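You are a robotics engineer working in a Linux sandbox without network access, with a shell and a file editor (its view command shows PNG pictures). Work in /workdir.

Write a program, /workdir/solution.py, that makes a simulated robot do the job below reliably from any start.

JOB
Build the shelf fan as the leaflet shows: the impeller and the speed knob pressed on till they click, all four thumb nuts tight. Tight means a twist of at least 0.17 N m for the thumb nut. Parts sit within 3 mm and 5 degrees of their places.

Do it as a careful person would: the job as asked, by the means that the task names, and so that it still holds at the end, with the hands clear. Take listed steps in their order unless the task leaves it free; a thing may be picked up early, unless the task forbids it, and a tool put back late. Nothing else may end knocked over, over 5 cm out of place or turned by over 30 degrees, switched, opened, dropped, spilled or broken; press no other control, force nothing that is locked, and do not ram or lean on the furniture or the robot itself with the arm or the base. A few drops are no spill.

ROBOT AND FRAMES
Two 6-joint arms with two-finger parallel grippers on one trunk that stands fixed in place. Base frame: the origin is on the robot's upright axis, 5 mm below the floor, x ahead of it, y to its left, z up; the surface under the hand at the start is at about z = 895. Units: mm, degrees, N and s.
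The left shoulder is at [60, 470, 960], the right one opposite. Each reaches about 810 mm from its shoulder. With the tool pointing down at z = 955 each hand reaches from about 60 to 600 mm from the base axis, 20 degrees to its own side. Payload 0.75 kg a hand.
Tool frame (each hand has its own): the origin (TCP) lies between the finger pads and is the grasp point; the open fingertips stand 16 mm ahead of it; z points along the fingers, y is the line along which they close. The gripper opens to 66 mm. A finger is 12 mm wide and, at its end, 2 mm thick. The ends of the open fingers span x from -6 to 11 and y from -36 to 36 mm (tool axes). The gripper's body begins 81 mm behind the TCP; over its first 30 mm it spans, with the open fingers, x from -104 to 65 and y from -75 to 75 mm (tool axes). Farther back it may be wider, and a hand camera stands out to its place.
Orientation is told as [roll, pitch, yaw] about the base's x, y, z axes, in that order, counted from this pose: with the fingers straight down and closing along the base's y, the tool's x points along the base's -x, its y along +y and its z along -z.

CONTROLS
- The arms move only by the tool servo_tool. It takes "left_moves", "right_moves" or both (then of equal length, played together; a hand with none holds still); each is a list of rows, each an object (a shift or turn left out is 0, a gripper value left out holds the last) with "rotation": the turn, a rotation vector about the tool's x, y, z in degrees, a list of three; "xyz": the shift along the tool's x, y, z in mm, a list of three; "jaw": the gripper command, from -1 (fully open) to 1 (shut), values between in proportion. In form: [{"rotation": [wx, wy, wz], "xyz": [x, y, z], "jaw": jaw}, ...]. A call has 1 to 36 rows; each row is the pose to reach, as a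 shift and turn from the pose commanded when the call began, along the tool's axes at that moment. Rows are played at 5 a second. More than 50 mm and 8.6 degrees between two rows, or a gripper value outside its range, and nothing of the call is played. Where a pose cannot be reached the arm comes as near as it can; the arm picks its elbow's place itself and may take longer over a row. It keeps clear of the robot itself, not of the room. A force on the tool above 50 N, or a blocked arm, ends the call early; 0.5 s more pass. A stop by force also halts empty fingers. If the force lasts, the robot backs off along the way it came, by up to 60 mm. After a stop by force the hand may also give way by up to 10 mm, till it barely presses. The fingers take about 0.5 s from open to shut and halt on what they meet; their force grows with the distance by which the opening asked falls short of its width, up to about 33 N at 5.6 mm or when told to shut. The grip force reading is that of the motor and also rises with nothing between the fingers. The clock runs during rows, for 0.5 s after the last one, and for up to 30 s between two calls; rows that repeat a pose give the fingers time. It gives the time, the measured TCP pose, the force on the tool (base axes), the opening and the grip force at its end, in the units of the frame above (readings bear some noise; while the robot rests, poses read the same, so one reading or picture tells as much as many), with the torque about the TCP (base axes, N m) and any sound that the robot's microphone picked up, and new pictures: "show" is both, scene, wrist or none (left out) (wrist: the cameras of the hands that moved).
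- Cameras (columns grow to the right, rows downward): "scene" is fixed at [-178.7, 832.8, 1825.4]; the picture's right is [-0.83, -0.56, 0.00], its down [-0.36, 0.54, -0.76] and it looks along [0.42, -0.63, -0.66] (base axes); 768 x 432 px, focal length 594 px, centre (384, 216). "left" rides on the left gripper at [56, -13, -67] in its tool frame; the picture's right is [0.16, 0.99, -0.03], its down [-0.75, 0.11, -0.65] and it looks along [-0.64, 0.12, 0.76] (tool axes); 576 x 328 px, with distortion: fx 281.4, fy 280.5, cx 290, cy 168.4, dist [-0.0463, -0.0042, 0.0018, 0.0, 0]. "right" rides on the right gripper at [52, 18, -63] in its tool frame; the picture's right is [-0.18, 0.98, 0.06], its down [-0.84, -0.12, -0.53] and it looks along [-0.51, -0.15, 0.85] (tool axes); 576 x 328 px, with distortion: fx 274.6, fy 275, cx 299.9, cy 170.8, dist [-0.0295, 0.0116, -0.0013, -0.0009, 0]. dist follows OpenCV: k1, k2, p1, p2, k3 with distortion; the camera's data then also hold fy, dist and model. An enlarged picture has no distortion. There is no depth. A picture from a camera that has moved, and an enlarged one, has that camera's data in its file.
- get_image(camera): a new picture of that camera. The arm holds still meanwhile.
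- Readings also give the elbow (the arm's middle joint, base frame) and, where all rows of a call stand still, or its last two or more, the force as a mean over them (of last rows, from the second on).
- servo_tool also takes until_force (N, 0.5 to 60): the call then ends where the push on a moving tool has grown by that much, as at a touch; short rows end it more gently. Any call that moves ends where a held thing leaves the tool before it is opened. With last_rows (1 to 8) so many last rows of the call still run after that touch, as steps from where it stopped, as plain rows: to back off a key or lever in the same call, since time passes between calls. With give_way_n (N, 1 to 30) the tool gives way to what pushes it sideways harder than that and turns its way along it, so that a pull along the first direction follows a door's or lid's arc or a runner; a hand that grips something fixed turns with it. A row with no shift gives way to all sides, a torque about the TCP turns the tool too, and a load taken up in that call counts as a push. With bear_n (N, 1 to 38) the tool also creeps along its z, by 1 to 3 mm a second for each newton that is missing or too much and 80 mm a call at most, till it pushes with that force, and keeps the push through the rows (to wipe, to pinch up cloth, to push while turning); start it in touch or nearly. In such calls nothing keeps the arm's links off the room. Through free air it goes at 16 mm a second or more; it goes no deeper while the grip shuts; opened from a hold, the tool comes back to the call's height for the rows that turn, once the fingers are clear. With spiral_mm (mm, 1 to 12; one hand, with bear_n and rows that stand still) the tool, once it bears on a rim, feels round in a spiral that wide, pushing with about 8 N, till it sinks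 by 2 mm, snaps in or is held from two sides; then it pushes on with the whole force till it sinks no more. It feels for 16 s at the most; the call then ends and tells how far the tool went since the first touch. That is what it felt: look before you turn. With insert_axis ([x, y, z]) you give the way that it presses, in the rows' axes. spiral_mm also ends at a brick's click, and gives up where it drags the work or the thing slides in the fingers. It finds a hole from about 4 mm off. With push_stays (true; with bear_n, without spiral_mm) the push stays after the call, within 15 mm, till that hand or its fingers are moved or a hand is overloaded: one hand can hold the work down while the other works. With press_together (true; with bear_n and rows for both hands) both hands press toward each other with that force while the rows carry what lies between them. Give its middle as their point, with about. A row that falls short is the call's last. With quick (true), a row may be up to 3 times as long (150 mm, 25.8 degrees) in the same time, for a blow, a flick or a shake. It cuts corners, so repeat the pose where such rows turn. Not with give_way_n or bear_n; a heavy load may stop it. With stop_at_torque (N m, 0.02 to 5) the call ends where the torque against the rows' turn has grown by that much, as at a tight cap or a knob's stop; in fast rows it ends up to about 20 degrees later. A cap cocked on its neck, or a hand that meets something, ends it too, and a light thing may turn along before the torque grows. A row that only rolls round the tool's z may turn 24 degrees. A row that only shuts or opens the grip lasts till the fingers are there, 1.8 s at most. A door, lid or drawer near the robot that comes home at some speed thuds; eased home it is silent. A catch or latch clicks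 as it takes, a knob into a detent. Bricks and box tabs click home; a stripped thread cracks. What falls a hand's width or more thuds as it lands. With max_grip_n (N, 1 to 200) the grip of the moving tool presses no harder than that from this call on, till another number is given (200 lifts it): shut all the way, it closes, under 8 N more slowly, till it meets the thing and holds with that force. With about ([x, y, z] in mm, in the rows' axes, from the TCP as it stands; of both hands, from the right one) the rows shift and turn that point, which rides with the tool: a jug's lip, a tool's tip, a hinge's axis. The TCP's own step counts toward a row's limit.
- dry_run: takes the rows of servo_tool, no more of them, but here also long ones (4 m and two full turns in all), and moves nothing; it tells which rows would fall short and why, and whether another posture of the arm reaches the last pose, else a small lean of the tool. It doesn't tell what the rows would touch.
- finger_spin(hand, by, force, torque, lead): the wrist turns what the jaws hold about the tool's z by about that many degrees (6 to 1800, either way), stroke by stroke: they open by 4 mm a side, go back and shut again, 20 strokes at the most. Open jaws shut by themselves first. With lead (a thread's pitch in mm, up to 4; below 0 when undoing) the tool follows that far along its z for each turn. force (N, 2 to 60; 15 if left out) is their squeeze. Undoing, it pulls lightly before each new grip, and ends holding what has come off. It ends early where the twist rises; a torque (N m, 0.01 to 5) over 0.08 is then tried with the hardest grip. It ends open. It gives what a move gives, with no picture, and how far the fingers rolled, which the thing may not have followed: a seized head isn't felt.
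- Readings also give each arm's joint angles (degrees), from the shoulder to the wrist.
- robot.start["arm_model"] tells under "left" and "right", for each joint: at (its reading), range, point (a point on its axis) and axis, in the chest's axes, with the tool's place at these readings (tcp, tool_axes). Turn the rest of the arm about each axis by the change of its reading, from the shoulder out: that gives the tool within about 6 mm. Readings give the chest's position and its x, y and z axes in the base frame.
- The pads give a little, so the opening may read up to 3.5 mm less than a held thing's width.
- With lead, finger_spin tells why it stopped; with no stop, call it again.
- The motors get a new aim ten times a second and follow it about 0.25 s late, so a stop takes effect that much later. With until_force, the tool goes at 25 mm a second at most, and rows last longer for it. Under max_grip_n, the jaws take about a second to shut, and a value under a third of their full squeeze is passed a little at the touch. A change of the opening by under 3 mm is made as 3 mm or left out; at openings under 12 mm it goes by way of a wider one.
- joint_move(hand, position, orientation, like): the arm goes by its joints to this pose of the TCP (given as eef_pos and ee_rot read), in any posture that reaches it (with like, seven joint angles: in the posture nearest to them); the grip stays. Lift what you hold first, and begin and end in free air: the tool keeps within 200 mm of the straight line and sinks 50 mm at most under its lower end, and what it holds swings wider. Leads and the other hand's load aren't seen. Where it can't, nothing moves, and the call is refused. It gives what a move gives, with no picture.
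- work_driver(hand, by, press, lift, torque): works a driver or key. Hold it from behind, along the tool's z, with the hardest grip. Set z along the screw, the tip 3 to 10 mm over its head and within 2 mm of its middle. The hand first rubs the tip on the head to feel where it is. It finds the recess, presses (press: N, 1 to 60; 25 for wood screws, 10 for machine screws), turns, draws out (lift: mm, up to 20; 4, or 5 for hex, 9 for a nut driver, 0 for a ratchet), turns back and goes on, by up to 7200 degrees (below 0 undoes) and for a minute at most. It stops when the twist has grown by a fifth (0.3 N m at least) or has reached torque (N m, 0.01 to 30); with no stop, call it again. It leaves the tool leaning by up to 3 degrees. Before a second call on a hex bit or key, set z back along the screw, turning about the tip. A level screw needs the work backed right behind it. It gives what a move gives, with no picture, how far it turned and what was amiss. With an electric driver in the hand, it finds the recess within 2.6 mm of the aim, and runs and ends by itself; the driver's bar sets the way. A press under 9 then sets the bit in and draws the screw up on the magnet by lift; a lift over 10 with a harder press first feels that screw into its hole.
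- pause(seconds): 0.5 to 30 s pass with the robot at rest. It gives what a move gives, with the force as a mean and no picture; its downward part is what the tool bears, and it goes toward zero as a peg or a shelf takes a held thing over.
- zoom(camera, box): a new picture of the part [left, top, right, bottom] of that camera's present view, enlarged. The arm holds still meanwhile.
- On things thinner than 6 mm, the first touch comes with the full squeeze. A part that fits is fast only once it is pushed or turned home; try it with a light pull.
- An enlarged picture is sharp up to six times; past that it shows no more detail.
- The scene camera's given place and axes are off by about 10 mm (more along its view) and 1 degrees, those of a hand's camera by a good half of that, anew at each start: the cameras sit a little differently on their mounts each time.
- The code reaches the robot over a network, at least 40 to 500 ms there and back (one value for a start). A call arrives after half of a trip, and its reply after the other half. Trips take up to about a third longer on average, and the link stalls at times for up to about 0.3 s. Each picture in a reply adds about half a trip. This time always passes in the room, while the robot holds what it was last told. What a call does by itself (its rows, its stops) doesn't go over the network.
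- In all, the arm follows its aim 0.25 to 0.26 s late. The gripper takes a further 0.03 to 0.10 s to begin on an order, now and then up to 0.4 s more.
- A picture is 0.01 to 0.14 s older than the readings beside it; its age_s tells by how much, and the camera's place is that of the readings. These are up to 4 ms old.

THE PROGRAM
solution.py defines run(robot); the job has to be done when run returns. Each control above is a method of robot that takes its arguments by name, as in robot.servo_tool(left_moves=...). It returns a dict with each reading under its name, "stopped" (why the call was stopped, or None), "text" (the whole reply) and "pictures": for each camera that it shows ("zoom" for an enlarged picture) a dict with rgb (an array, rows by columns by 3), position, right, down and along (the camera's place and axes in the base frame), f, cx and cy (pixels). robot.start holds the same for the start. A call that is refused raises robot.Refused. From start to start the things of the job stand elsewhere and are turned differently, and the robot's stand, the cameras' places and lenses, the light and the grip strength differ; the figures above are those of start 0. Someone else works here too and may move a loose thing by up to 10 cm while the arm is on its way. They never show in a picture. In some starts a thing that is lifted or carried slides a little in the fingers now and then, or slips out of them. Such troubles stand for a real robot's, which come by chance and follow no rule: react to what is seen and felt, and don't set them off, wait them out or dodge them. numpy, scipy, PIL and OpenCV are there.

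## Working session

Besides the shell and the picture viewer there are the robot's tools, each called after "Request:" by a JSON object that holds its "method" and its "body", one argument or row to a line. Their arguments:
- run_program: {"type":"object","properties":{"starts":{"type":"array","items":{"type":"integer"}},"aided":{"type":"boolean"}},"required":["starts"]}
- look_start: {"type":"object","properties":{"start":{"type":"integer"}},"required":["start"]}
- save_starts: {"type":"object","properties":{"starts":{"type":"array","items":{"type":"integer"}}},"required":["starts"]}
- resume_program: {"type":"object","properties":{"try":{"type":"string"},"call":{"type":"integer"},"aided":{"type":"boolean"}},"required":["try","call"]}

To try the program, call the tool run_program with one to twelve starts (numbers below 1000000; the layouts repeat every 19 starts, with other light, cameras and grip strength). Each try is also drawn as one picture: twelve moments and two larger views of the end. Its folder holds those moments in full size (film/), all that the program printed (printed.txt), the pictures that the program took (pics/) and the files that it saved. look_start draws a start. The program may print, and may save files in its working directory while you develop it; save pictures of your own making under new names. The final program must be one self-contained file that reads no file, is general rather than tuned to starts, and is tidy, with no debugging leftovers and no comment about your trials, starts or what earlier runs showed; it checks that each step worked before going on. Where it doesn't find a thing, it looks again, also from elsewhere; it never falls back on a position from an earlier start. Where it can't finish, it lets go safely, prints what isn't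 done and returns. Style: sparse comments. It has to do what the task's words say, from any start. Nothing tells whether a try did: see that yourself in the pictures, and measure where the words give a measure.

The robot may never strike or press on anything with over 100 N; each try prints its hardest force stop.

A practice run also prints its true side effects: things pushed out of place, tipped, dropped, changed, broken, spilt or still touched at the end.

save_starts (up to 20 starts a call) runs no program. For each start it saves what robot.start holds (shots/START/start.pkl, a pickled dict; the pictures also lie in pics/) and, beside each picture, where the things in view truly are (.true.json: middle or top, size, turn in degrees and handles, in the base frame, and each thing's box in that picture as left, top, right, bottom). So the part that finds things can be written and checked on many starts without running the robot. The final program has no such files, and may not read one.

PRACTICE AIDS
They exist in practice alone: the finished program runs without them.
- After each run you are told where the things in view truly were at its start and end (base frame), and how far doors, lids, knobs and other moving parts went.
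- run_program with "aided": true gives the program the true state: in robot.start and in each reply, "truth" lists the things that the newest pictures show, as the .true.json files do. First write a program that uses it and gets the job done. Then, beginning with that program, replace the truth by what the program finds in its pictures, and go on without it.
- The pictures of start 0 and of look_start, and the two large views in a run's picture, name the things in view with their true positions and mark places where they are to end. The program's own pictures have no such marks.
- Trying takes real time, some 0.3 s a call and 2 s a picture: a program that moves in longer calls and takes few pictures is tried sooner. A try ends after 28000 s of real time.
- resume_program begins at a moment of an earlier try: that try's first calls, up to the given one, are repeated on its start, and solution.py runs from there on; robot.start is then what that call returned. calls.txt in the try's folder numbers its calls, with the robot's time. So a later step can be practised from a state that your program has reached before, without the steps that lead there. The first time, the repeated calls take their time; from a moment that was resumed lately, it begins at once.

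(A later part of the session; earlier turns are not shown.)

```bash
cd /workdir && cat src/d_fit.py src/e_shapes.py
```

```text
# ---------------------------------------------------------------- fitting shapes to pictures

class Shape:
    """A part at full size: samples of its edges, and the solids that can hide them."""

    def __init__(self, name, grip_width=0.0, grip_above=0.0, square=False, seen=0.44):
        self.name, self.grip_width, self.grip_above, self.square, self.seen = name, grip_width, grip_above, square, seen
        self.solids, self.edges, self.hull = [], np.zeros((0, 8)), np.zeros((0, 3))
        self.radius = self.height = 0.0

    def edge(self, points, tangents, girth):
        for flank in sorted({girth, -girth}):
            extra = np.tile([flank, len(points) ** -0.5], (len(points), 1))
            self.edges = np.vstack([self.edges, np.c_[points, tangents + 0 * points, extra]])

    def line(self, a, b, girth=0.0):
        a, b = np.array(a, float), np.array(b, float)
        n = int(3.1 * np.sqrt(norm(b - a)) + 0.5)
        self.edge(a + (b - a) * (np.arange(n)[:, None] + 0.5) / n, unit(b - a), girth)

    def ring(self, radius, z, at=(0, 0), girth=0.0):
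        out = toward(np.linspace(0, 360, int(11.1 * np.sqrt(radius)), endpoint=False))
        self.edge(np.r_[at, z] + radius * out, np.cross(Z, out), girth)

    def outline(self, half, z, corner, at=(0, 0)):
        (x, y), middle = half, np.r_[at, z]
        for side in (1, -1):
            self.line(middle + [corner - x, side * y, 0], middle + [x - corner, side * y, 0])
            self.line(middle + [side * x, corner - y, 0], middle + [side * x, y - corner, 0])

    def solid(self, half, low, high, at=(0, 0), corner=0.0, bore=-9.0):
        self.solids.append((np.array(at, float), np.array(half) - corner, corner, bore, low, high))
        self.radius = max(self.radius, norm(np.abs(at) + half - corner) + corner)
        self.height = max(self.height, high)
        out = toward(np.arange(7.5, 360, 15))
        rim = np.sign(out) * np.r_[np.array(half) - corner, 0] + corner * out
        self.hull = np.vstack([self.hull, rim + np.r_[at, low], rim + np.r_[at, high]])

    def post(self, radius, low, high, at=(0, 0), bore=-9.0):
        self.solid((radius, radius), low, high, at, radius, bore)
        self.line(np.r_[at, low], np.r_[at, high], radius)

    def distance(self, points):
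        x, y, z = np.moveaxis(points, -1, 0)
        nearest = np.full(x.shape, np.inf)
        for at, half, corner, bore, low, high in self.solids:
            u, v = np.abs(x - at[0]), np.abs(y - at[1])
            a, b = u - half[0], v - half[1]
            side = np.where((a > 0) & (b > 0), np.sqrt(a * a + b * b), np.maximum(a, b)) - corner
            side = np.maximum(side, bore - np.sqrt(u * u + v * v))
            nearest = np.minimum(nearest, np.maximum(side, np.maximum(low - z, z - high)))
        return nearest


class Part:
    def __init__(self, shape, pose, scale=1.0):
        self.shape, self.pose, self.scale = shape, pose, scale

    def at(self, points):
        return self.pose(np.array(points, float) * self.scale)

    @property
    def middle(self):
        return self.at(Z * self.shape.height / 2)

    @property
    def width(self):
        return self.shape.grip_width * self.scale

    def distance(self, points):
        return self.shape.distance(self.pose.local(points) / self.scale) * self.scale

    def contains(self, points, margin):
        inside = np.zeros(points.shape[:-1], bool)
        local = self.pose.local(points) / self.scale
        near = ((local[..., 2] < self.shape.height + margin)
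                & (local[..., 0] ** 2 + local[..., 1] ** 2 < (self.shape.radius + margin) ** 2))
        inside[near] = self.shape.distance(local[near]) < margin
        return inside

    def visible_edges(self, view, others):
        """Points, directions and numbers of the edge samples that the view should show."""
        edges = self.shape.edges
        points, tangents, flank = self.at(edges[:, :3]), edges[:, 3:6] @ self.pose.R.T, edges[:, 6:7] * self.scale
        side = np.cross(tangents, view.pose.p - points)
        sine = flank / np.maximum(norm(side)[:, None], 1e-6)
        side = unit(side)
        points = points + flank * (side * np.sqrt(np.maximum(1 - sine ** 2, 0)) + np.cross(side, tangents) * sine)
        index = np.flatnonzero(view.frames(points) & (np.abs(sine[:, 0]) < 0.8))
        back = view.pose.p - points[index]
        sight = points[index, None] + unit(back)[:, None] * (np.geomspace(6.7, 150, 56)[:, None] - 6)
        hidden = self.contains(sight, -0.25).any(1)
        for other in others:
            if other is not self and norm(other.pose.p - self.pose.p) < other.shape.radius + self.shape.radius + 90:
                hidden |= other.contains(sight, 0.3).any(1)
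        index = index[~(hidden | view.behind_hands(points[index]))]
        return points[index], tangents[index], index


class Sighting:
    """The edges that a picture shows near a part's edges; their offsets are in mm."""

    def __init__(self, view, part, others, reach):
        points, tangents, index = part.visible_edges(view, others)
        self.weights = part.shape.edges[index, 7]
        if not len(index):
            return
        by_point, by_pose = view.slopes(points)
        along = unit(np.einsum("nij,nj->ni", by_point, tangents))
        normal = along[:, ::-1] * [-1, 1]
        self.pixel = 1 / norm(np.einsum("ni,nij->nj", normal, by_point))
        self.by_view = np.einsum("ni,nij->nj", normal * self.pixel[:, None], by_pose)
        by_shift, arm = -self.by_view[:, :3], points - part.pose.p
        self.by_part = np.c_[by_shift, np.radians(np.cross(arm, by_shift)), np.sum(arm * by_shift, 1) / part.scale]

        n = int(np.clip(reach / np.median(self.pixel), 2, 90)) + 4
        grid = (view.project(points)[:, None, None] + np.arange(-n, n + 1)[:, None] * normal[:, None, None]
                + np.arange(-2, 3)[:, None, None] * along[:, None, None]).astype(np.float32)
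        strip = cv2.remap(view.rgb.astype(np.float32), grid.reshape(-1, 2 * n + 1, 2), None, cv2.INTER_LINEAR,
                          borderMode=cv2.BORDER_REPLICATE).reshape(len(index), 5, -1, 3)
        across = norm(gaussian_filter1d(strip.mean(1), 0.9, axis=1, order=1))
        askew = norm(gaussian_filter1d(strip[:, 3:].sum(1) - strip[:, :2].sum(1), 0.9, axis=1)) / 6
        before, peak, after = across[:, :-2], across[:, 1:-1], across[:, 2:]
        clear = np.maximum(peak - 1.5 * askew[:, 1:-1] - 0.7, 0) * ((peak > before) & (peak >= after))
        place = np.arange(1 - n, n) + np.clip((after - before) / (4 * peak - 2 * before - 2 * after + 1e-6), -.5, .5)
        best = np.argsort(-clear, axis=1)[:, :int(np.clip(n // 2, 3, 10))]
        self.offsets = np.take_along_axis(place, best, 1) * self.pixel[:, None]
        self.strengths = np.take_along_axis(clear / (clear + 4), best, 1)
        self.index, self.points = index, points

    def match(self, expected, tolerance):
        """For each sample: how well an edge fits the expected offset, and by how much it differs."""
        gaps = self.offsets - expected[..., None]
        likely = self.strengths * np.exp(-0.5 * (gaps / np.hypot(tolerance, 0.7 * self.pixel)[:, None]) ** 2)
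        return likely.max(-1), (likely ** 2 * gaps).sum(-1) / ((likely ** 2).sum(-1) + 1e-12)

    def scores(self, steps, tolerance):
        """How well the edges would fit after each of many steps of the part."""
        cell = tolerance / 2
        n = int(np.abs(self.offsets).max() / cell) + 5
        table = self.match(cell * np.arange(-n, n + 1)[:, None], tolerance)[0] * self.weights
        cells = np.clip(np.round(steps @ self.by_part.T / cell).astype(int) + n, 0, 2 * n)
        return np.take_along_axis(table, cells, 0).sum(1)


def freedom(shift=0.0, lift=0.0, tilt=0.0, yaw=0.0, scale=0.0):
    """How far a part may be from its supposed place: one column for each way it can differ."""
    spread = np.array([shift, shift, lift, tilt, tilt, yaw, scale])
    return np.diag(spread)[:, spread > 0]


class Fit:
    """Moves parts until their edges lie on those of the pictures."""

    VIEW_SPREAD = np.array([0.15] * 3 + [0.04] * 3)

    def __init__(self, parts, free, views, others=(), calibration=None):
        self.parts, self.views, self.others, self.calibration = parts, views, others, calibration
        self.free = free.reshape(len(parts), 7, -1)
        self.start = [(part.pose, part.scale) for part in parts]
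        self.state = np.zeros(free.shape[1])
        self.wobble = np.zeros((len(views), 6))
        self.quality = self.evidence = 0.0

    def move(self, step):
        self.state = self.state + step
        for part, (pose, scale), change in zip(self.parts, self.start, self.free @ self.state):
            part.pose, part.scale = pose.moved(change), scale + change[6]

    def sightings(self, view, reach):
        found = [(Sighting(view, part, self.others, reach), free) for part, free in zip(self.parts, self.free)]
        return [(s, free) for s, free in found if len(s.weights)]

    def search(self, reach):
        """Tries many random steps, narrowing down from the given reach in mm."""
        random = np.random.default_rng(1)
        for share in (1.0, 0.45, 0.2):
            steps = share * random.normal(size=(1500, len(self.state))) * np.linspace(0, 1.3, 1500)[:, None] ** 0.5
            score = -0.15 * norm(self.state + steps) ** 2
            for view in self.views:
                for sighting, free in self.sightings(view, reach * share + 1):
                    score = score + sighting.scores(steps @ free.T, max(0.3, 0.12 * reach * share))
            self.move(steps[score.argmax()])
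        return self

    def refine(self, tolerances=(0.8, 0.4, 0.2)):
        k, calibration = len(self.state), self.calibration
        for tolerance in tolerances:
            blocks = []
            for view in self.views:
                G = calibration.sensitivity(view) if calibration else np.zeros((6, 0))
                blocks.append([(s, np.c_[s.by_part @ free, s.by_view @ G, s.by_view * self.VIEW_SPREAD])
                               for s, free in self.sightings(view, 1.2 + 2 * tolerance)])
            prior, pull = np.eye(k), -self.state
            if calibration:
                prior = block_diag(prior, calibration.prior)
                pull = np.r_[pull, calibration.pull]
            step = np.zeros(len(pull))
            for _ in range(6):
                step = step + self.solve(blocks, tolerance, step, prior, pull - prior @ step)
            self.move(step[:k])
            if calibration:
                calibration.shift(step[k:], self.views)
        return self

    def solve(self, blocks, tolerance, step, H, g):
        n, answers, sums = len(step), [], np.zeros(2)
        for block, wobble in zip(blocks, self.wobble):
            A, b = np.diag(np.r_[np.zeros(n), np.ones(6)]), np.r_[np.zeros(n), -wobble]
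            for sighting, J in block:
                fits, gaps = sighting.match(J @ np.r_[step, wobble], tolerance)
                weights = sighting.weights * fits / (fits + 0.25) / (0.1 ** 2 + (0.4 * sighting.pixel) ** 2)
                A, b = A + J.T @ (J * weights[:, None]), b + J.T @ (weights * gaps)
                sums += [sighting.weights @ fits, sighting.weights.sum()]
            answers.append(np.linalg.solve(A[n:, n:], np.c_[A[n:, :n], b[n:]]))
            H, g = H + A[:n, :n] - A[:n, n:] @ answers[-1][:, :n], g + b[:n] - A[:n, n:] @ answers[-1][:, n]
        change = np.linalg.solve(H, g)
        self.wobble += [answer @ np.r_[-change, 1] for answer in answers]
        self.information, self.evidence, self.quality = H, sums[0], sums[0] / (sums[1] + 1)
        return change


# ---------------------------------------------------------------- the kit's parts, at full size

CORNERS = 52.5 * np.array([(1, 1), (1, -1), (-1, 1), (-1, -1)])
FAN, SHAFT = np.array([-34.85, 0]), np.array([73.3, 0])
PLATE_TOP, STUD_TOP, BOX_TOP, SHAFT_TOP, MOTOR_TOP, EYE_TOP = 2.4, 66.4, 26.0, 38.6, 24.5, 3.5
NEST_HALF = np.array([117, 82])
BOARD_MIDDLE, BOARD_HALF, BOARD_THICKNESS = np.array([0, -35, 0]), np.array([380, 140]), 8.0

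BOARD, PLATE = Shape("kit board"), Shape("wall plate", seen=0.35)
SPACER = Shape("spacer", grip_width=17.8, grip_above=1)
FRAME = Shape("frame", grip_width=30.5, grip_above=8, square=True)
IMPELLER = Shape("impeller", grip_width=41, grip_above=20, seen=0.35)
GUARD = Shape("guard", grip_width=27.2, grip_above=3.5, square=True)
NUT = Shape("thumb nut", grip_width=24.8, grip_above=3)
KNOB = Shape("speed knob", grip_width=22.8, grip_above=3)


def draw_shapes():
    BOARD.solid(BOARD_HALF, -BOARD_THICKNESS, 0, corner=8)

    PLATE.solid((104.6, 69.6), 0, PLATE_TOP, corner=1)
    PLATE.outline((104.85, 69.9), PLATE_TOP, 22)
    PLATE.solid((22.3, 31.7), PLATE_TOP, BOX_TOP - 0.3, SHAFT, 2)
    PLATE.outline((22.6, 32), BOX_TOP - 0.15, 3, SHAFT)
    PLATE.post(2.93, BOX_TOP, SHAFT_TOP - 1, SHAFT)
    for side in (1, -1):
        PLATE.ring(2.92, PLATE_TOP, (73.15, 52.1 * side))
    for corner in CORNERS:
        PLATE.post(2.33, PLATE_TOP, STUD_TOP - 1.5, FAN + corner)
        PLATE.ring(1.1, STUD_TOP, FAN + corner)

    SPACER.post(8.9, 0.1, 11.9, bore=4.2)
    for radius, z in ((8.9, 0.1), (8.8, 11.9), (4.13, 12), (2.85, 10.9), (4.13, 0)):
        SPACER.ring(radius, z)

    FRAME.solid((59.8, 59.8), 0.5, 37.5, corner=6, bore=57)
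    FRAME.outline((60.1, 60.1), 37.5, 7)
    FRAME.outline((60, 60), 0.1, 7)
    FRAME.post(15.25, 5.7, 22.1)
    for radius, z in ((56.85, 37.9), (56.9, 0), (15.5, 22.1), (13, MOTOR_TOP), (15.3, 5.7)):
        FRAME.ring(radius, z)

    IMPELLER.solid((54, 54), 0, 19, corner=54)
    IMPELLER.post(20.5, 21, 28.6)
    for radius, z in ((20.5, 28.6), (19.1, 30.1), (20.65, 20.3)):
        IMPELLER.ring(radius, z)

    GUARD.post(13.6, 3, 15.7)
    GUARD.ring(13.6, 15.7)
    GUARD.ring(12.45, 17.15)
    for wire in (27.65, 42.85, 58.05):
        GUARD.solid((wire + 0.2, wire + 0.2), 2.4, 2.8, corner=wire + 0.2, bore=wire - 0.2)
        GUARD.ring(wire - 1, 2.6)
        GUARD.ring(wire + 1, 2.6)
    for corner in CORNERS:
        FRAME.ring(3.07, 38, corner)
        GUARD.solid((7.7, 7.7), 0, EYE_TOP - 0.2, corner, 7.7, 3.3)
        GUARD.ring(7.7, EYE_TOP, corner)
        GUARD.ring(3.08, EYE_TOP, corner)
        out = unit(np.r_[corner, 0])
        for side in (3 * np.cross(Z, out), 3 * np.cross(out, Z)):
            FRAME.line(23 * out + side + 3.7 * Z, 54 * out + side + 3.7 * Z)
            GUARD.line(15 * out + side + 3 * Z, 65 * out + side + 3 * Z)

    NUT.solid((6.8, 6.8), 0, 5, corner=6.8, bore=2.7)
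    NUT.post(12.35, 5, 15, bore=2.7)
    for radius, z in ((12.15, 5), (12.15, 15), (2.62, 15)):
        NUT.ring(radius, z)

    KNOB.post(11.35, 0, 15.7)
    for radius, z in ((11.35, 0), (11.25, 15.7), (9.85, 17.2)):
        KNOB.ring(radius, z)


draw_shapes()
```

```bash
cd /workdir && cat src/f_find.py src/g_plan.py
```

```text
# ---------------------------------------------------------------- finding the parts

class Chart:
    """The pictures laid onto level planes over the bench."""

    CELL = 1.5

    def __init__(self, views, low=(190, -640), high=(740, 640)):
        self.views, self.low = views, np.array(low, float)
        self.grid = np.stack(np.meshgrid(*[np.arange(a, b, self.CELL) for a, b in zip(low, high)], indexing="ij"), -1)
        self.pictures = [np.dstack([v.rgb, np.uint8(255) * ~v.finger_mask()]) for v in views]

    def place(self, cell, z):
        return np.r_[self.grid[tuple(cell)], z]

    def laid(self, z):
        """Each picture on the plane at this height, and the weight of each of its cells."""
        size = self.grid.shape[1::-1]
        coarse = np.dstack([self.grid, np.full(self.grid.shape[:2], z)])[4::8, 4::8]
        for view, picture in zip(self.views, self.pictures):
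            K = np.array([[view.f, 0, view.centre[0]], [0, view.f, view.centre[1]], [0, 0, 1]])
            H = K @ view.pose.R.T @ np.c_[self.CELL * Y, self.CELL * X, np.r_[self.low, z] - view.pose.p]
            flat = cv2.warpPerspective(picture, H, size, flags=cv2.INTER_LINEAR | cv2.WARP_INVERSE_MAP)
            sharpness = view.f * (view.pose.p[2] - z) / norm(coarse - view.pose.p) ** 2
            weight = np.clip(2 * sharpness - 0.3, 0, 1) * (view.pose.local(coarse)[..., 2] > 30)
            valid = cv2.erode(flat[..., 3], np.ones((5, 5))) == 255
            yield flat[..., :3].astype(np.float32), cv2.resize(weight.astype(np.float32), size) * valid

    def mean(self, z, measure):
        total, weights = 0, 0.5
        for rgb, weight in self.laid(z):
            total, weights = total + measure(rgb) * weight, weights + weight
        return total / weights

    def edges(self, z):
        """Edge strength as a complex number whose angle is twice that of the edge's normal."""
        def measure(rgb):
            gx, gy = cv2.Sobel(rgb, -1, 0, 1, scale=1 / 8), cv2.Sobel(rgb, -1, 1, 0, scale=1 / 8)
            field = (gx * gx - gy * gy) @ np.ones(3, np.float32) + 2j * ((gx * gy) @ np.ones(3, np.float32))
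            return field / (np.abs(field) + 60)
        return self.mean(z, measure)

    def likeness(self, edges, shape, scale, yaw, low, high):
        """How well the shape's level edges between two heights fit the field, at every place."""
        samples = shape.edges[(shape.edges[:, 2] > low) & (shape.edges[:, 2] < high) & (shape.edges[:, 6] == 0)]
        points, tangents = samples[:, :3] @ turn(Z * yaw).T * scale, samples[:, 3:6] @ turn(Z * yaw).T
        cells = np.round(points[:, :2] / self.CELL).astype(int)
        pattern = np.zeros(2 * np.abs(cells).max(0) + 1, np.complex64)
        np.add.at(pattern, tuple((cells + np.abs(cells).max(0)).T), -(tangents[:, 0] + 1j * tangents[:, 1]) ** 2)
        return sum(cv2.filter2D(part(edges), -1, part(pattern), borderType=cv2.BORDER_CONSTANT)
                   for part in (np.real, np.imag)) / len(samples)

    def peaks(self, score, least, most):
        cells = np.argwhere((score == maximum_filter(score, 13)) & (score > least))
        return cells[np.argsort(-score[tuple(cells.T)])[:most]]


def blue(rgb):
    return np.clip((rgb[..., 2] - np.maximum(rgb[..., 0], rgb[..., 1])) / (rgb[..., 2] + 20) * 6 - 0.7, 0, 1)


def warm(rgb):
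    return np.clip((rgb[..., 0] + rgb[..., 1] - 2 * rgb[..., 2]) / (rgb[..., 0] + rgb[..., 1] + 40) * 7 - 2, 0, 1)


def dark(rgb):
    return np.clip((125 - rgb.max(-1)) / 40, 0, 1)


def blobs(colour, radius):
    inner, outer = (cv2.GaussianBlur(colour, (0, 0), k * radius / Chart.CELL) for k in (0.55, 1.6))
    return inner - outer


def nearest_views(views, point, count=8):
    seeing = [v for v in views if v.frames(point) and not v.behind_hands(point)]
    return sorted(seeing, key=lambda v: norm(v.pose.p - point) / v.f)[:count]


class Kit:
    """Where the plate and the parts are."""

    CONTENTS = {IMPELLER: 1, FRAME: 1, GUARD: 1, SPACER: 4, NUT: 4, KNOB: 1}
    COLOURS = {SPACER: blue, NUT: warm, KNOB: dark}

    def __init__(self, chart):
        self.plate = self.find_plate(chart)
        self.board = Part(BOARD, Pose(self.plate.at(BOARD_MIDDLE), self.plate.pose.R), self.scale)
        self.parts, self.failures = [self.plate], []

    @property
    def scale(self):
        return self.plate.scale

    def all(self, shape):
        return [part for part in self.parts if part.shape is shape]

    def missing(self, shape):
        return self.CONTENTS[shape] - len(self.all(shape))

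    def off_board(self, point):
        return (np.abs(self.board.pose.local(point)[..., :2]) - BOARD_HALF * self.scale).max(-1)

    def resting(self, point, yaw=0.0):
        """The pose of a part that stands upright under this point."""
        x, y, _ = self.board.pose.local(point)
        z = -BOARD_THICKNESS * self.scale * (self.off_board(point) > 0)
        return Pose(self.board.pose((x, y, z)), self.board.pose.R @ turn(Z * (yaw - self.board.pose.yaw)))

    @staticmethod
    def find_plate(chart):
        layers = sorted(((z, chart.edges(z)) for z in range(880, 922, 3)), key=lambda l: -(np.abs(l[1]) ** 4).sum())
        guesses = []
        for z, edges in layers[:2]:
            lie = np.angle((edges ** 2 * np.abs(edges) ** 2).sum(), deg=True) / 4
            for yaw in lie + np.add.outer((0, 90), (-3, -1.5, 0, 1.5, 3)).ravel():
                for scale in np.arange(0.9, 1.08, 0.02):
                    score = chart.likeness(edges, PLATE, scale, yaw, 0, 5)
                    cell = np.unravel_index(score.argmax(), score.shape)
                    guesses.append((score.max(), chart.place(cell, z - PLATE_TOP), yaw, scale))
        _, place, yaw, scale = max(guesses, key=lambda guess: guess[0])
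        fits = [Fit([Part(PLATE, Pose(place, turn(Z * (yaw + half))), scale)], freedom(1.5, 1.5, 0.1, 0.7, 0.012),
                    nearest_views(chart.views, place, 12)).search(5).refine() for half in (0, 180)]
        best = max(fits, key=lambda fit: fit.quality)
        if best.quality < 0.33:
            raise Trouble("the wall plate was not found")
        return best.parts[0]

    def candidates(self, chart, shape, rise):
        """Where parts of this shape may stand, this high over the board or the bench."""
        top = MOTOR_TOP if shape is FRAME else EYE_TOP if shape is GUARD else shape.height
        level = self.board.pose.p[2] + (top - 1) * self.scale + rise
        if shape in self.COLOURS:
            colour = chart.mean(level - 5, self.COLOURS[shape])
            rims = [chart.likeness(chart.edges(level - drop), shape, self.scale, 0, top - 2, top + 2)
                    for drop in (0, BOARD_THICKNESS * self.scale)]
            score = blobs(colour, shape.radius) + np.maximum(*rims) * cv2.GaussianBlur(colour, (0, 0), 3)
            return [self.resting(chart.place(cell, level)) for cell in chart.peaks(score, 0.2, 14)]
        edges, yaws = chart.edges(level), np.arange(0, 90, 2.5) if shape.square else [0]
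        scores = np.array([chart.likeness(edges, shape, self.scale, yaw, top - 3, top + 3) for yaw in yaws])
        if shape is not GUARD:
            scores += 2 * blobs(chart.mean(level - 5, warm), 15 if shape is FRAME else 50)
        if shape is FRAME:
            edges = chart.edges(level + (FRAME.height - top + 1) * self.scale)
            scores += [3 * chart.likeness(edges, shape, self.scale, yaw, 35, 40) for yaw in yaws]
        return [self.resting(chart.place(cell, level), yaws[scores[:, cell[0], cell[1]].argmax()])
                for cell in chart.peaks(scores.max(0), 0.2, 3)]

    def gap(self, part, others):
        """How far the part is from the nearest thing that could bear it; below zero if it is in something."""
        outline = part.at(np.vstack([part.shape.hull, part.shape.edges[:, :3]]))
        gaps = [self.board.pose.local(outline)[:, 2].min() + BOARD_THICKNESS * self.scale]
        for other in others + [self.board]:
            twin = other.shape is part.shape and norm(other.middle - part.middle) < part.shape.radius
            gaps.append(-99 if twin else other.distance(outline).min())
        return min(gaps)

    def given_up(self, part):
        return sum(norm(part.middle - place) < 12 for place in self.failures) > 2

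    def find(self, chart, shape, rise=0):
        """Adds what the chart shows of the missing parts of this shape."""
        for pose in self.candidates(chart, shape, rise):
            part = Part(shape, pose.shifted(Z * rise), self.scale)
            if self.missing(shape) and (abs(self.gap(part, self.parts)) < 9 or shape not in self.COLOURS):
                fit = self.locate(part, nearest_views(chart.views, part.middle, 6))
                if fit.quality > 0.33 and not self.given_up(part):
                    self.parts.append(part)

    def locate(self, part, views):
        """Fits a loose part near its supposed place: standing, or else tilted or lying."""
        def attempt(pose, free):
            fit = Fit([Part(shape, pose, self.scale)], free, views, others).search(5).refine()
            fit.quality *= -3.5 < self.gap(fit.parts[0], others) < 8
            return fit

        shape, others, middle = part.shape, [p for p in self.parts if p is not part], part.middle
        standing, beyond = self.resting(middle, part.pose.yaw), self.off_board(middle)
        best = attempt(standing, freedom(2, 0.3, 0.2, 1))
        if abs(beyond) < 14:
            other_level = standing.shifted(Z * np.sign(beyond) * BOARD_THICKNESS * self.scale)
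            best = max(best, attempt(other_level, freedom(2, 0.3, 0.2, 1)), key=lambda fit: fit.quality)
        axes = [part.pose.axis]
        if best.quality < shape.seen + 0.05:
            tilts = (35, 90, 170) if shape in self.COLOURS else (12, 25)
            axes += [turn(toward(a) * tilt)[:, 2] for tilt in tilts for a in range(0, 360, 45 if tilt < 100 else 180)]
        least = best.quality + 0.04
        for axis in axes:
            R = turn_between(standing.axis, axis) @ standing.R
            fit = attempt(Pose(middle - R[:, 2] * shape.height * self.scale / 2, R),
                          freedom(1.5, 2, *[110 / shape.radius] * 2))
            if fit.quality > least:
                best, least = fit, fit.quality
        part.pose = best.parts[0].pose
        if shape is SPACER and part.pose.tilt > 90:
            part.pose = part.pose.turned(180 * part.pose.R[:, 0], part.middle)
        return best

    def move(self, step, moved=None):
        """Moves the board with all that is on it by this step of the plate."""
        pivot = self.plate.pose.p
        for part in [p for p in self.parts if p is not moved and self.off_board(p.pose.p) < 0] + [self.board]:
            part.pose = part.pose.turned(step[3:], pivot).shifted(step[:3])

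    def follow(self, built, view):
        """Finds the plate and the parts built on it again; says whether the picture shows them."""
        def attempt(reach, shift=0):
            free = freedom(0.35 * reach, 0.4, 0, 0.12 * reach)
            copies = [Part(part.shape, part.pose.shifted(shift), part.scale) for part in built]
            swings = [np.radians(np.cross(free[3:6].T, part.pose.p - self.plate.pose.p)).T for part in built]
            together = np.vstack([free + np.pad(swing, ((0, 4), (0, 0))) for swing in swings])
            return Fit(copies, together, [view], copies).search(reach).refine()

        fit = max(map(attempt, (4, 14)), key=lambda fit: fit.quality)
        if fit.quality < PLATE.seen:
            fit = max((attempt(14, 20 * toward(a)) for a in range(0, 360, 45)), key=lambda fit: fit.quality)
        show('group', fit)
        if fit.quality > PLATE.seen:
            note('   plate by', self.plate.pose.step_to(fit.parts[0].pose)[[0, 1, 2, 5]])
            self.move(self.plate.pose.step_to(fit.parts[0].pose))
            Fit([self.plate], freedom(0.3, 0.1, 0, 0.15), [view], built).refine()
        return fit.quality > PLATE.seen

    def adjust(self, views, calibration):
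        """Refines the calibration, the kit's size and the board's level together."""
        parts = [part for part in self.parts if self.off_board(part.pose.p) < -12]
        free = np.zeros((len(parts), 7, 4 + 3 * len(parts)))
        for i, part in enumerate(parts):
            part.pose = self.resting(part.pose.p, part.pose.yaw)
            free[i, :, :4] = freedom(lift=2, tilt=0.3, scale=0.005)
            free[i, 2, 1:3] = np.radians(0.3) * np.cross([X, Y], part.pose.p - self.plate.pose.p)[:, 2]
            free[i, :, 4 + 3 * i:7 + 3 * i] = freedom(shift=1.5, yaw=1)
        fit = Fit(parts, free.reshape(7 * len(parts), -1), views, self.parts, calibration).refine((0.8, 0.5, 0.3, 0.2))
        self.board = Part(BOARD, Pose(self.plate.at(BOARD_MIDDLE), self.plate.pose.R), self.scale)
        for part in self.parts:
            part.scale = self.scale
        return fit


# ---------------------------------------------------------------- planning grasps

LEANS = (0, 6, 12, 17, 22, 26, 30, 34, 37, 40, 43, 46, 49)
HOVER = 5.0


def hand_points(arm, width):
    """Points on the hand's outside, in tool axes, and the room that each needs."""
    fingers = []
    for back in np.r_[0:40:3, 40:98:7]:
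        inner, half = width / 2 + 0.11 * min(back, 45), np.interp(back, [0, 60], [5.5, 28])
        thickness = np.interp(back, [0, 32, 42, 60], [2.5, 12.5, 21, 25])
        for y, spread in ((inner, half), (inner + thickness / 2, 0.9 * half), (inner + thickness, 0.8 * half)):
            fingers += [TIP + (x, side * y, -back) for x in np.linspace(-spread, spread, 5) for side in (1, -1)]
    body = [(x, y, z) for x in (-36, 36) for y in range(-75, 76, 10) for z in (-81, -105, -130)]
    body += [(x, y, -81) for x in (-104, -85, -60, 50, 65) for y in range(-25, 26, 10)]
    body += list(arm.rig.camera_mount(arm)([(x, y, -2) for x in (-12, -4, 4, 12) for y in (-12, 0, 12)]))
    return np.array(fingers + body), np.repeat([0, 4], [len(fingers), len(body)])


def grasp(part, lean, azimuth):
    """The tool's pose in the part's axes."""
    sine, R = np.sin(np.radians(lean)), leaning(lean, azimuth)
    tip = Z * (part.shape.grip_above * part.scale + 1.5 + 5.5 * abs(sine)) + 3.5 * sine * toward(azimuth)
    if part.shape is FRAME:
        tip[2] += 0.4 * max(0, abs(lean) - 30)  # keeps the fingers off its wall
    elif abs(lean) > LEANS[-1]:
        tip = Z * (part.shape.height + part.shape.grip_above) * part.scale / 2 + 3.5 * R[:, 2]
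    return Pose(tip - R @ TIP, R)


def resting_tilt(lean):
    """The tilt in which a part can be set down when the fingers lean this much against its axis."""
    return np.sign(lean) * (0 if abs(lean) < 62 else 90 if abs(lean) < 145 else 180)


class Seat:
    """Where a part belongs, with the heights of its foot: at home, let go, and first touching."""

    def __init__(self, plate, shape, at, home, loose, entry):
        self.plate, self.shape, self.place = plate, shape, np.r_[at, home]
        self.loose, self.depth = (loose - home) * plate.scale, (entry - home) * plate.scale
        self.part, self.done = None, False

    @property
    def pose(self):
        return Pose(self.plate.at(self.place), self.plate.pose.R)


class Spot:
    """A free place on the board."""

    def __init__(self, pose):
        self.pose, self.loose, self.depth = pose, 0.0, 0.0


class Plan:
    """One pick and place: hold is the part's pose in the tool's axes, lie that in the target's."""

    def __init__(self, arm, part, cost, hold, opening):
        self.arm, self.part, self.cost, self.hold, self.opening = arm, part, cost, hold, opening
        self.target, self.lie, self.aside = None, None, np.zeros(3)

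    @property
    def depth(self):
        return max(0.0, self.target.depth - self.lie.p[2])

    @property
    def risen(self):
        return self.target.pose.local(self.arm.pose(self.hold.p))[2] - self.lie.p[2]

    def pick(self, rise=0.0):
        return (self.part.pose * self.hold.inverse()).shifted(Z * rise)

    def place(self, rise=0.0):
        return self.target.pose * self.lie.shifted(Z * rise + self.aside) * self.hold.inverse()


def cheapest(plans):
    return min((plan for plan in plans if plan and plan.cost < np.inf), key=lambda plan: plan.cost, default=None)


class Planner:
    def __init__(self, rig, kit):
        self.rig, self.kit, self.hands = rig, kit, {}

    def clearance(self, arm, pose, part, spare=8):
        width = round(part.width + spare)
        if (arm, width) not in self.hands:
            self.hands[arm, width] = hand_points(arm, width)
        points, room = self.hands[arm, width]
        points, board = pose(points), self.kit.board
        heights = board.pose.local(points)[:, 2] + BOARD_THICKNESS * board.scale - room
        if not 0 < heights.min() < 95:
            return heights.min()
        points, room = points[heights < 95], room[heights < 95]
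        return min((other.distance(points) - room).min() + 3 * (other is board) for other in self.kit.parts + [board]
                   if other is not part and norm(other.pose.p - pose.p) < other.shape.radius + 190 or other is board)

    def effort(self, arm, pose, rise, part, spare=8):
        """What it costs to come down on this pose from a height; infinite if it can't be done."""
        top = pose.shifted(Z * rise)
        if max(arm.stretch(top), arm.stretch(pose)) > STRETCH or pose.tilt < 128 or abs(pose.R[2, 1]) > 0.3:
            return np.inf
        gap = min(self.clearance(arm, pose.shifted(Z * z), part, spare) for z in (0, 12))
        q = arm.joints(pose) if gap > 0.5 else None
        if q is None or np.abs(q[3:]).max() > 155 or arm.joints(top, q) is None:
            return np.inf
        return (0.6 * max(0, arm.stretch(top) - 565) + 5 * max(0, 3.5 - gap) + 20 * abs(pose.R[2, 1])
                + 0.05 * abs(q[3]) + 0.04 * abs(q[5]) + 0.5 * max(0, 30 - q[4]))

    def take(self, arm, part, lean, azimuths):
        """The cheapest way to take the part, or None."""
        if part.shape is FRAME and abs(lean) > 40:
            return None
        plans = []
        for azimuth in azimuths:
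            tool = grasp(part, lean, azimuth)
            for spare, extra in ((12, 0), (6, 5)):
                cost = self.effort(arm, part.pose * tool, 25, part, spare) + extra
                plans.append(Plan(arm, part, cost + 0.3 * abs(lean) + 0.01 * lean ** 2, tool.inverse(), part.width + spare))
                if cost < 5:
                    break
        return cheapest(plans)

    def places(self, arm, part, target, lean):
        """Cost, azimuth and height of the ways to let the part go at the target, cheapest first."""
        ways = []
        slides = np.arange(0, max(1, target.depth - 20), 6) if part.shape is SPACER else [0]
        for azimuth in arm.azimuth(target.pose.p) - target.pose.yaw + np.arange(-60, 61, 10):
            for height in target.loose + np.array(slides):
                pose = target.pose * grasp(part, lean, azimuth).shifted(Z * height)
                cost = self.effort(arm, pose, target.depth - height + HOVER + 6, part)
                ways.append((cost + 0.4 * height, azimuth, height))
                if cost < np.inf:
                    break
        return sorted(way for way in ways if way[0] < np.inf)

    def direct(self, part, target):
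        """The best way to take the part and bring it to the target in one grip, or None."""
        best = None
        for lean in LEANS:
            if best and best.cost < 0.3 * lean + 0.01 * lean ** 2:
                break
            for arm in self.rig.arms:
                for cost, azimuth, height in self.places(arm, part, target, lean)[:6 if part.shape.square else 1]:
                    plan = self.take(arm, part, lean, azimuth + np.arange(0, 360, 90 if part.shape.square else 15))
                    if plan:
                        plan.target, plan.lie = target, grasp(part, lean, azimuth).shifted(Z * height) * plan.hold
                        plan.cost += cost
                        best = cheapest([best, plan])
        return best

    def spots(self, part, squared=False):
        """Free places on the board for the part; squared with the plate, it can stand nearer to that."""
        kit, radius = self.kit, part.shape.radius * part.scale
        half = (BOARD_HALF - 25) * kit.scale
        grid = [(u, v, 1) for u in np.linspace(-half[0], half[0], 45) for v in np.linspace(-half[1], half[1], 15)]
        points = kit.board.pose(grid)
        gaps = [(np.abs(kit.plate.pose.local(points)[:, :2]) - (NEST_HALF - 21 * squared) * kit.scale).max(1)]
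        gaps += [norm((points - other.pose.p)[:, :2]) - other.shape.radius * kit.scale
                 for other in kit.parts if other not in (part, kit.plate)]
        free = points[np.min(gaps, 0) > max(radius + 4, 32)]
        return [Spot(kit.resting(point, kit.board.pose.yaw)) for point in free]

    def by_way_of_board(self, part, target):
        """A plan that sets the part down where an arm can take it on to the target."""
        def reach(point):
            return [norm(point - arm.chain.shoulder) for arm in self.rig.arms]

        arms = [np.argmin(reach(part.pose.p)), np.argmin(reach(target.pose.p))]
        spots = self.spots(part, part.shape.square)
        for spot in sorted(spots, key=lambda spot: np.abs(np.take(reach(spot.pose.p), arms) - 480).max())[:12:2]:
            first = self.direct(part, spot)
            if first:
                now, part.pose = part.pose, spot.pose * first.lie
                second, part.pose = self.direct(part, target), now
                if second:
                    first.cost += second.cost + 8
                    return first
        return None

    def aside(self, part, away_from=None):
        """A plan that only sets the part down elsewhere, more upright if it has toppled."""
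        leans = LEANS if part.pose.tilt < 8 else range(-175, 180, 10)
        plan = cheapest(self.take(arm, part, lean, range(0, 360, 15)) for arm in self.rig.arms for lean in leans)
        return plan and self.park(plan, away_from)

    def park(self, plan, away_from=None):
        """Makes a free place within easy reach the plan's target."""
        arm, part, axis = plan.arm, plan.part, plan.hold.axis
        lean = heading(-axis[[2, 0]])
        lean = np.clip(lean - resting_tilt(lean), -43, 43)
        spots = [spot for spot in self.spots(part)
                 if away_from is None or norm(spot.pose.p - away_from) > part.shape.radius + 90]
        for spot in sorted(spots, key=lambda spot: abs(norm(spot.pose.p - arm.chain.shoulder) - 400))[:60]:
            ways = []
            for swing in range(-150, 151, 30):
                R = leaning(lean, arm.azimuth(spot.pose.p) - spot.pose.yaw + swing) @ plan.hold.R
                lie = Pose(Z * part.scale * (part.shape.radius * norm(R[:2, 2]) - min(0, part.shape.height * R[2, 2])), R)
                ways.append((self.effort(arm, spot.pose * lie * plan.hold.inverse(), 25, part), lie))
            cost, lie = min(ways, key=lambda way: way[0])
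            if cost < 20:
                plan.target, plan.lie = spot, lie
                return plan
        return None

    def towards(self, part, seat):
        """The best next move for a part that belongs on the seat, or None."""
        plan = self.direct(part, seat)
        if not plan or plan.cost > 40:
            plan = cheapest([plan, self.by_way_of_board(part, seat)])
        if not plan and part.pose.tilt > 8 or part.pose.tilt > 60:
            plan = self.aside(part) or plan
        return plan

    def sweep(self, seat, spare=8):
        """Arm, lean and the azimuths between which the hand can best turn round a seated part."""
        runs = []
        for arm in self.rig.arms:
            for lean in LEANS:
                first = None
                for azimuth in arm.azimuth(seat.pose.p) - seat.pose.yaw + np.arange(-110, 111, 5):
                    if self.effort(arm, seat.pose * grasp(seat.part, lean, azimuth), 0, seat.part, spare) == np.inf:
                        first = None
                        continue
                    first = azimuth if first is None else first
                    runs.append((1900 / (azimuth - first + 1) + 0.3 * lean, arm, lean, first, azimuth))
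        if not runs:
            raise Trouble(f"no hand gets at the {seat.shape.name} on its seat")
        return min(runs, key=lambda entry: entry[0])[1:]
```

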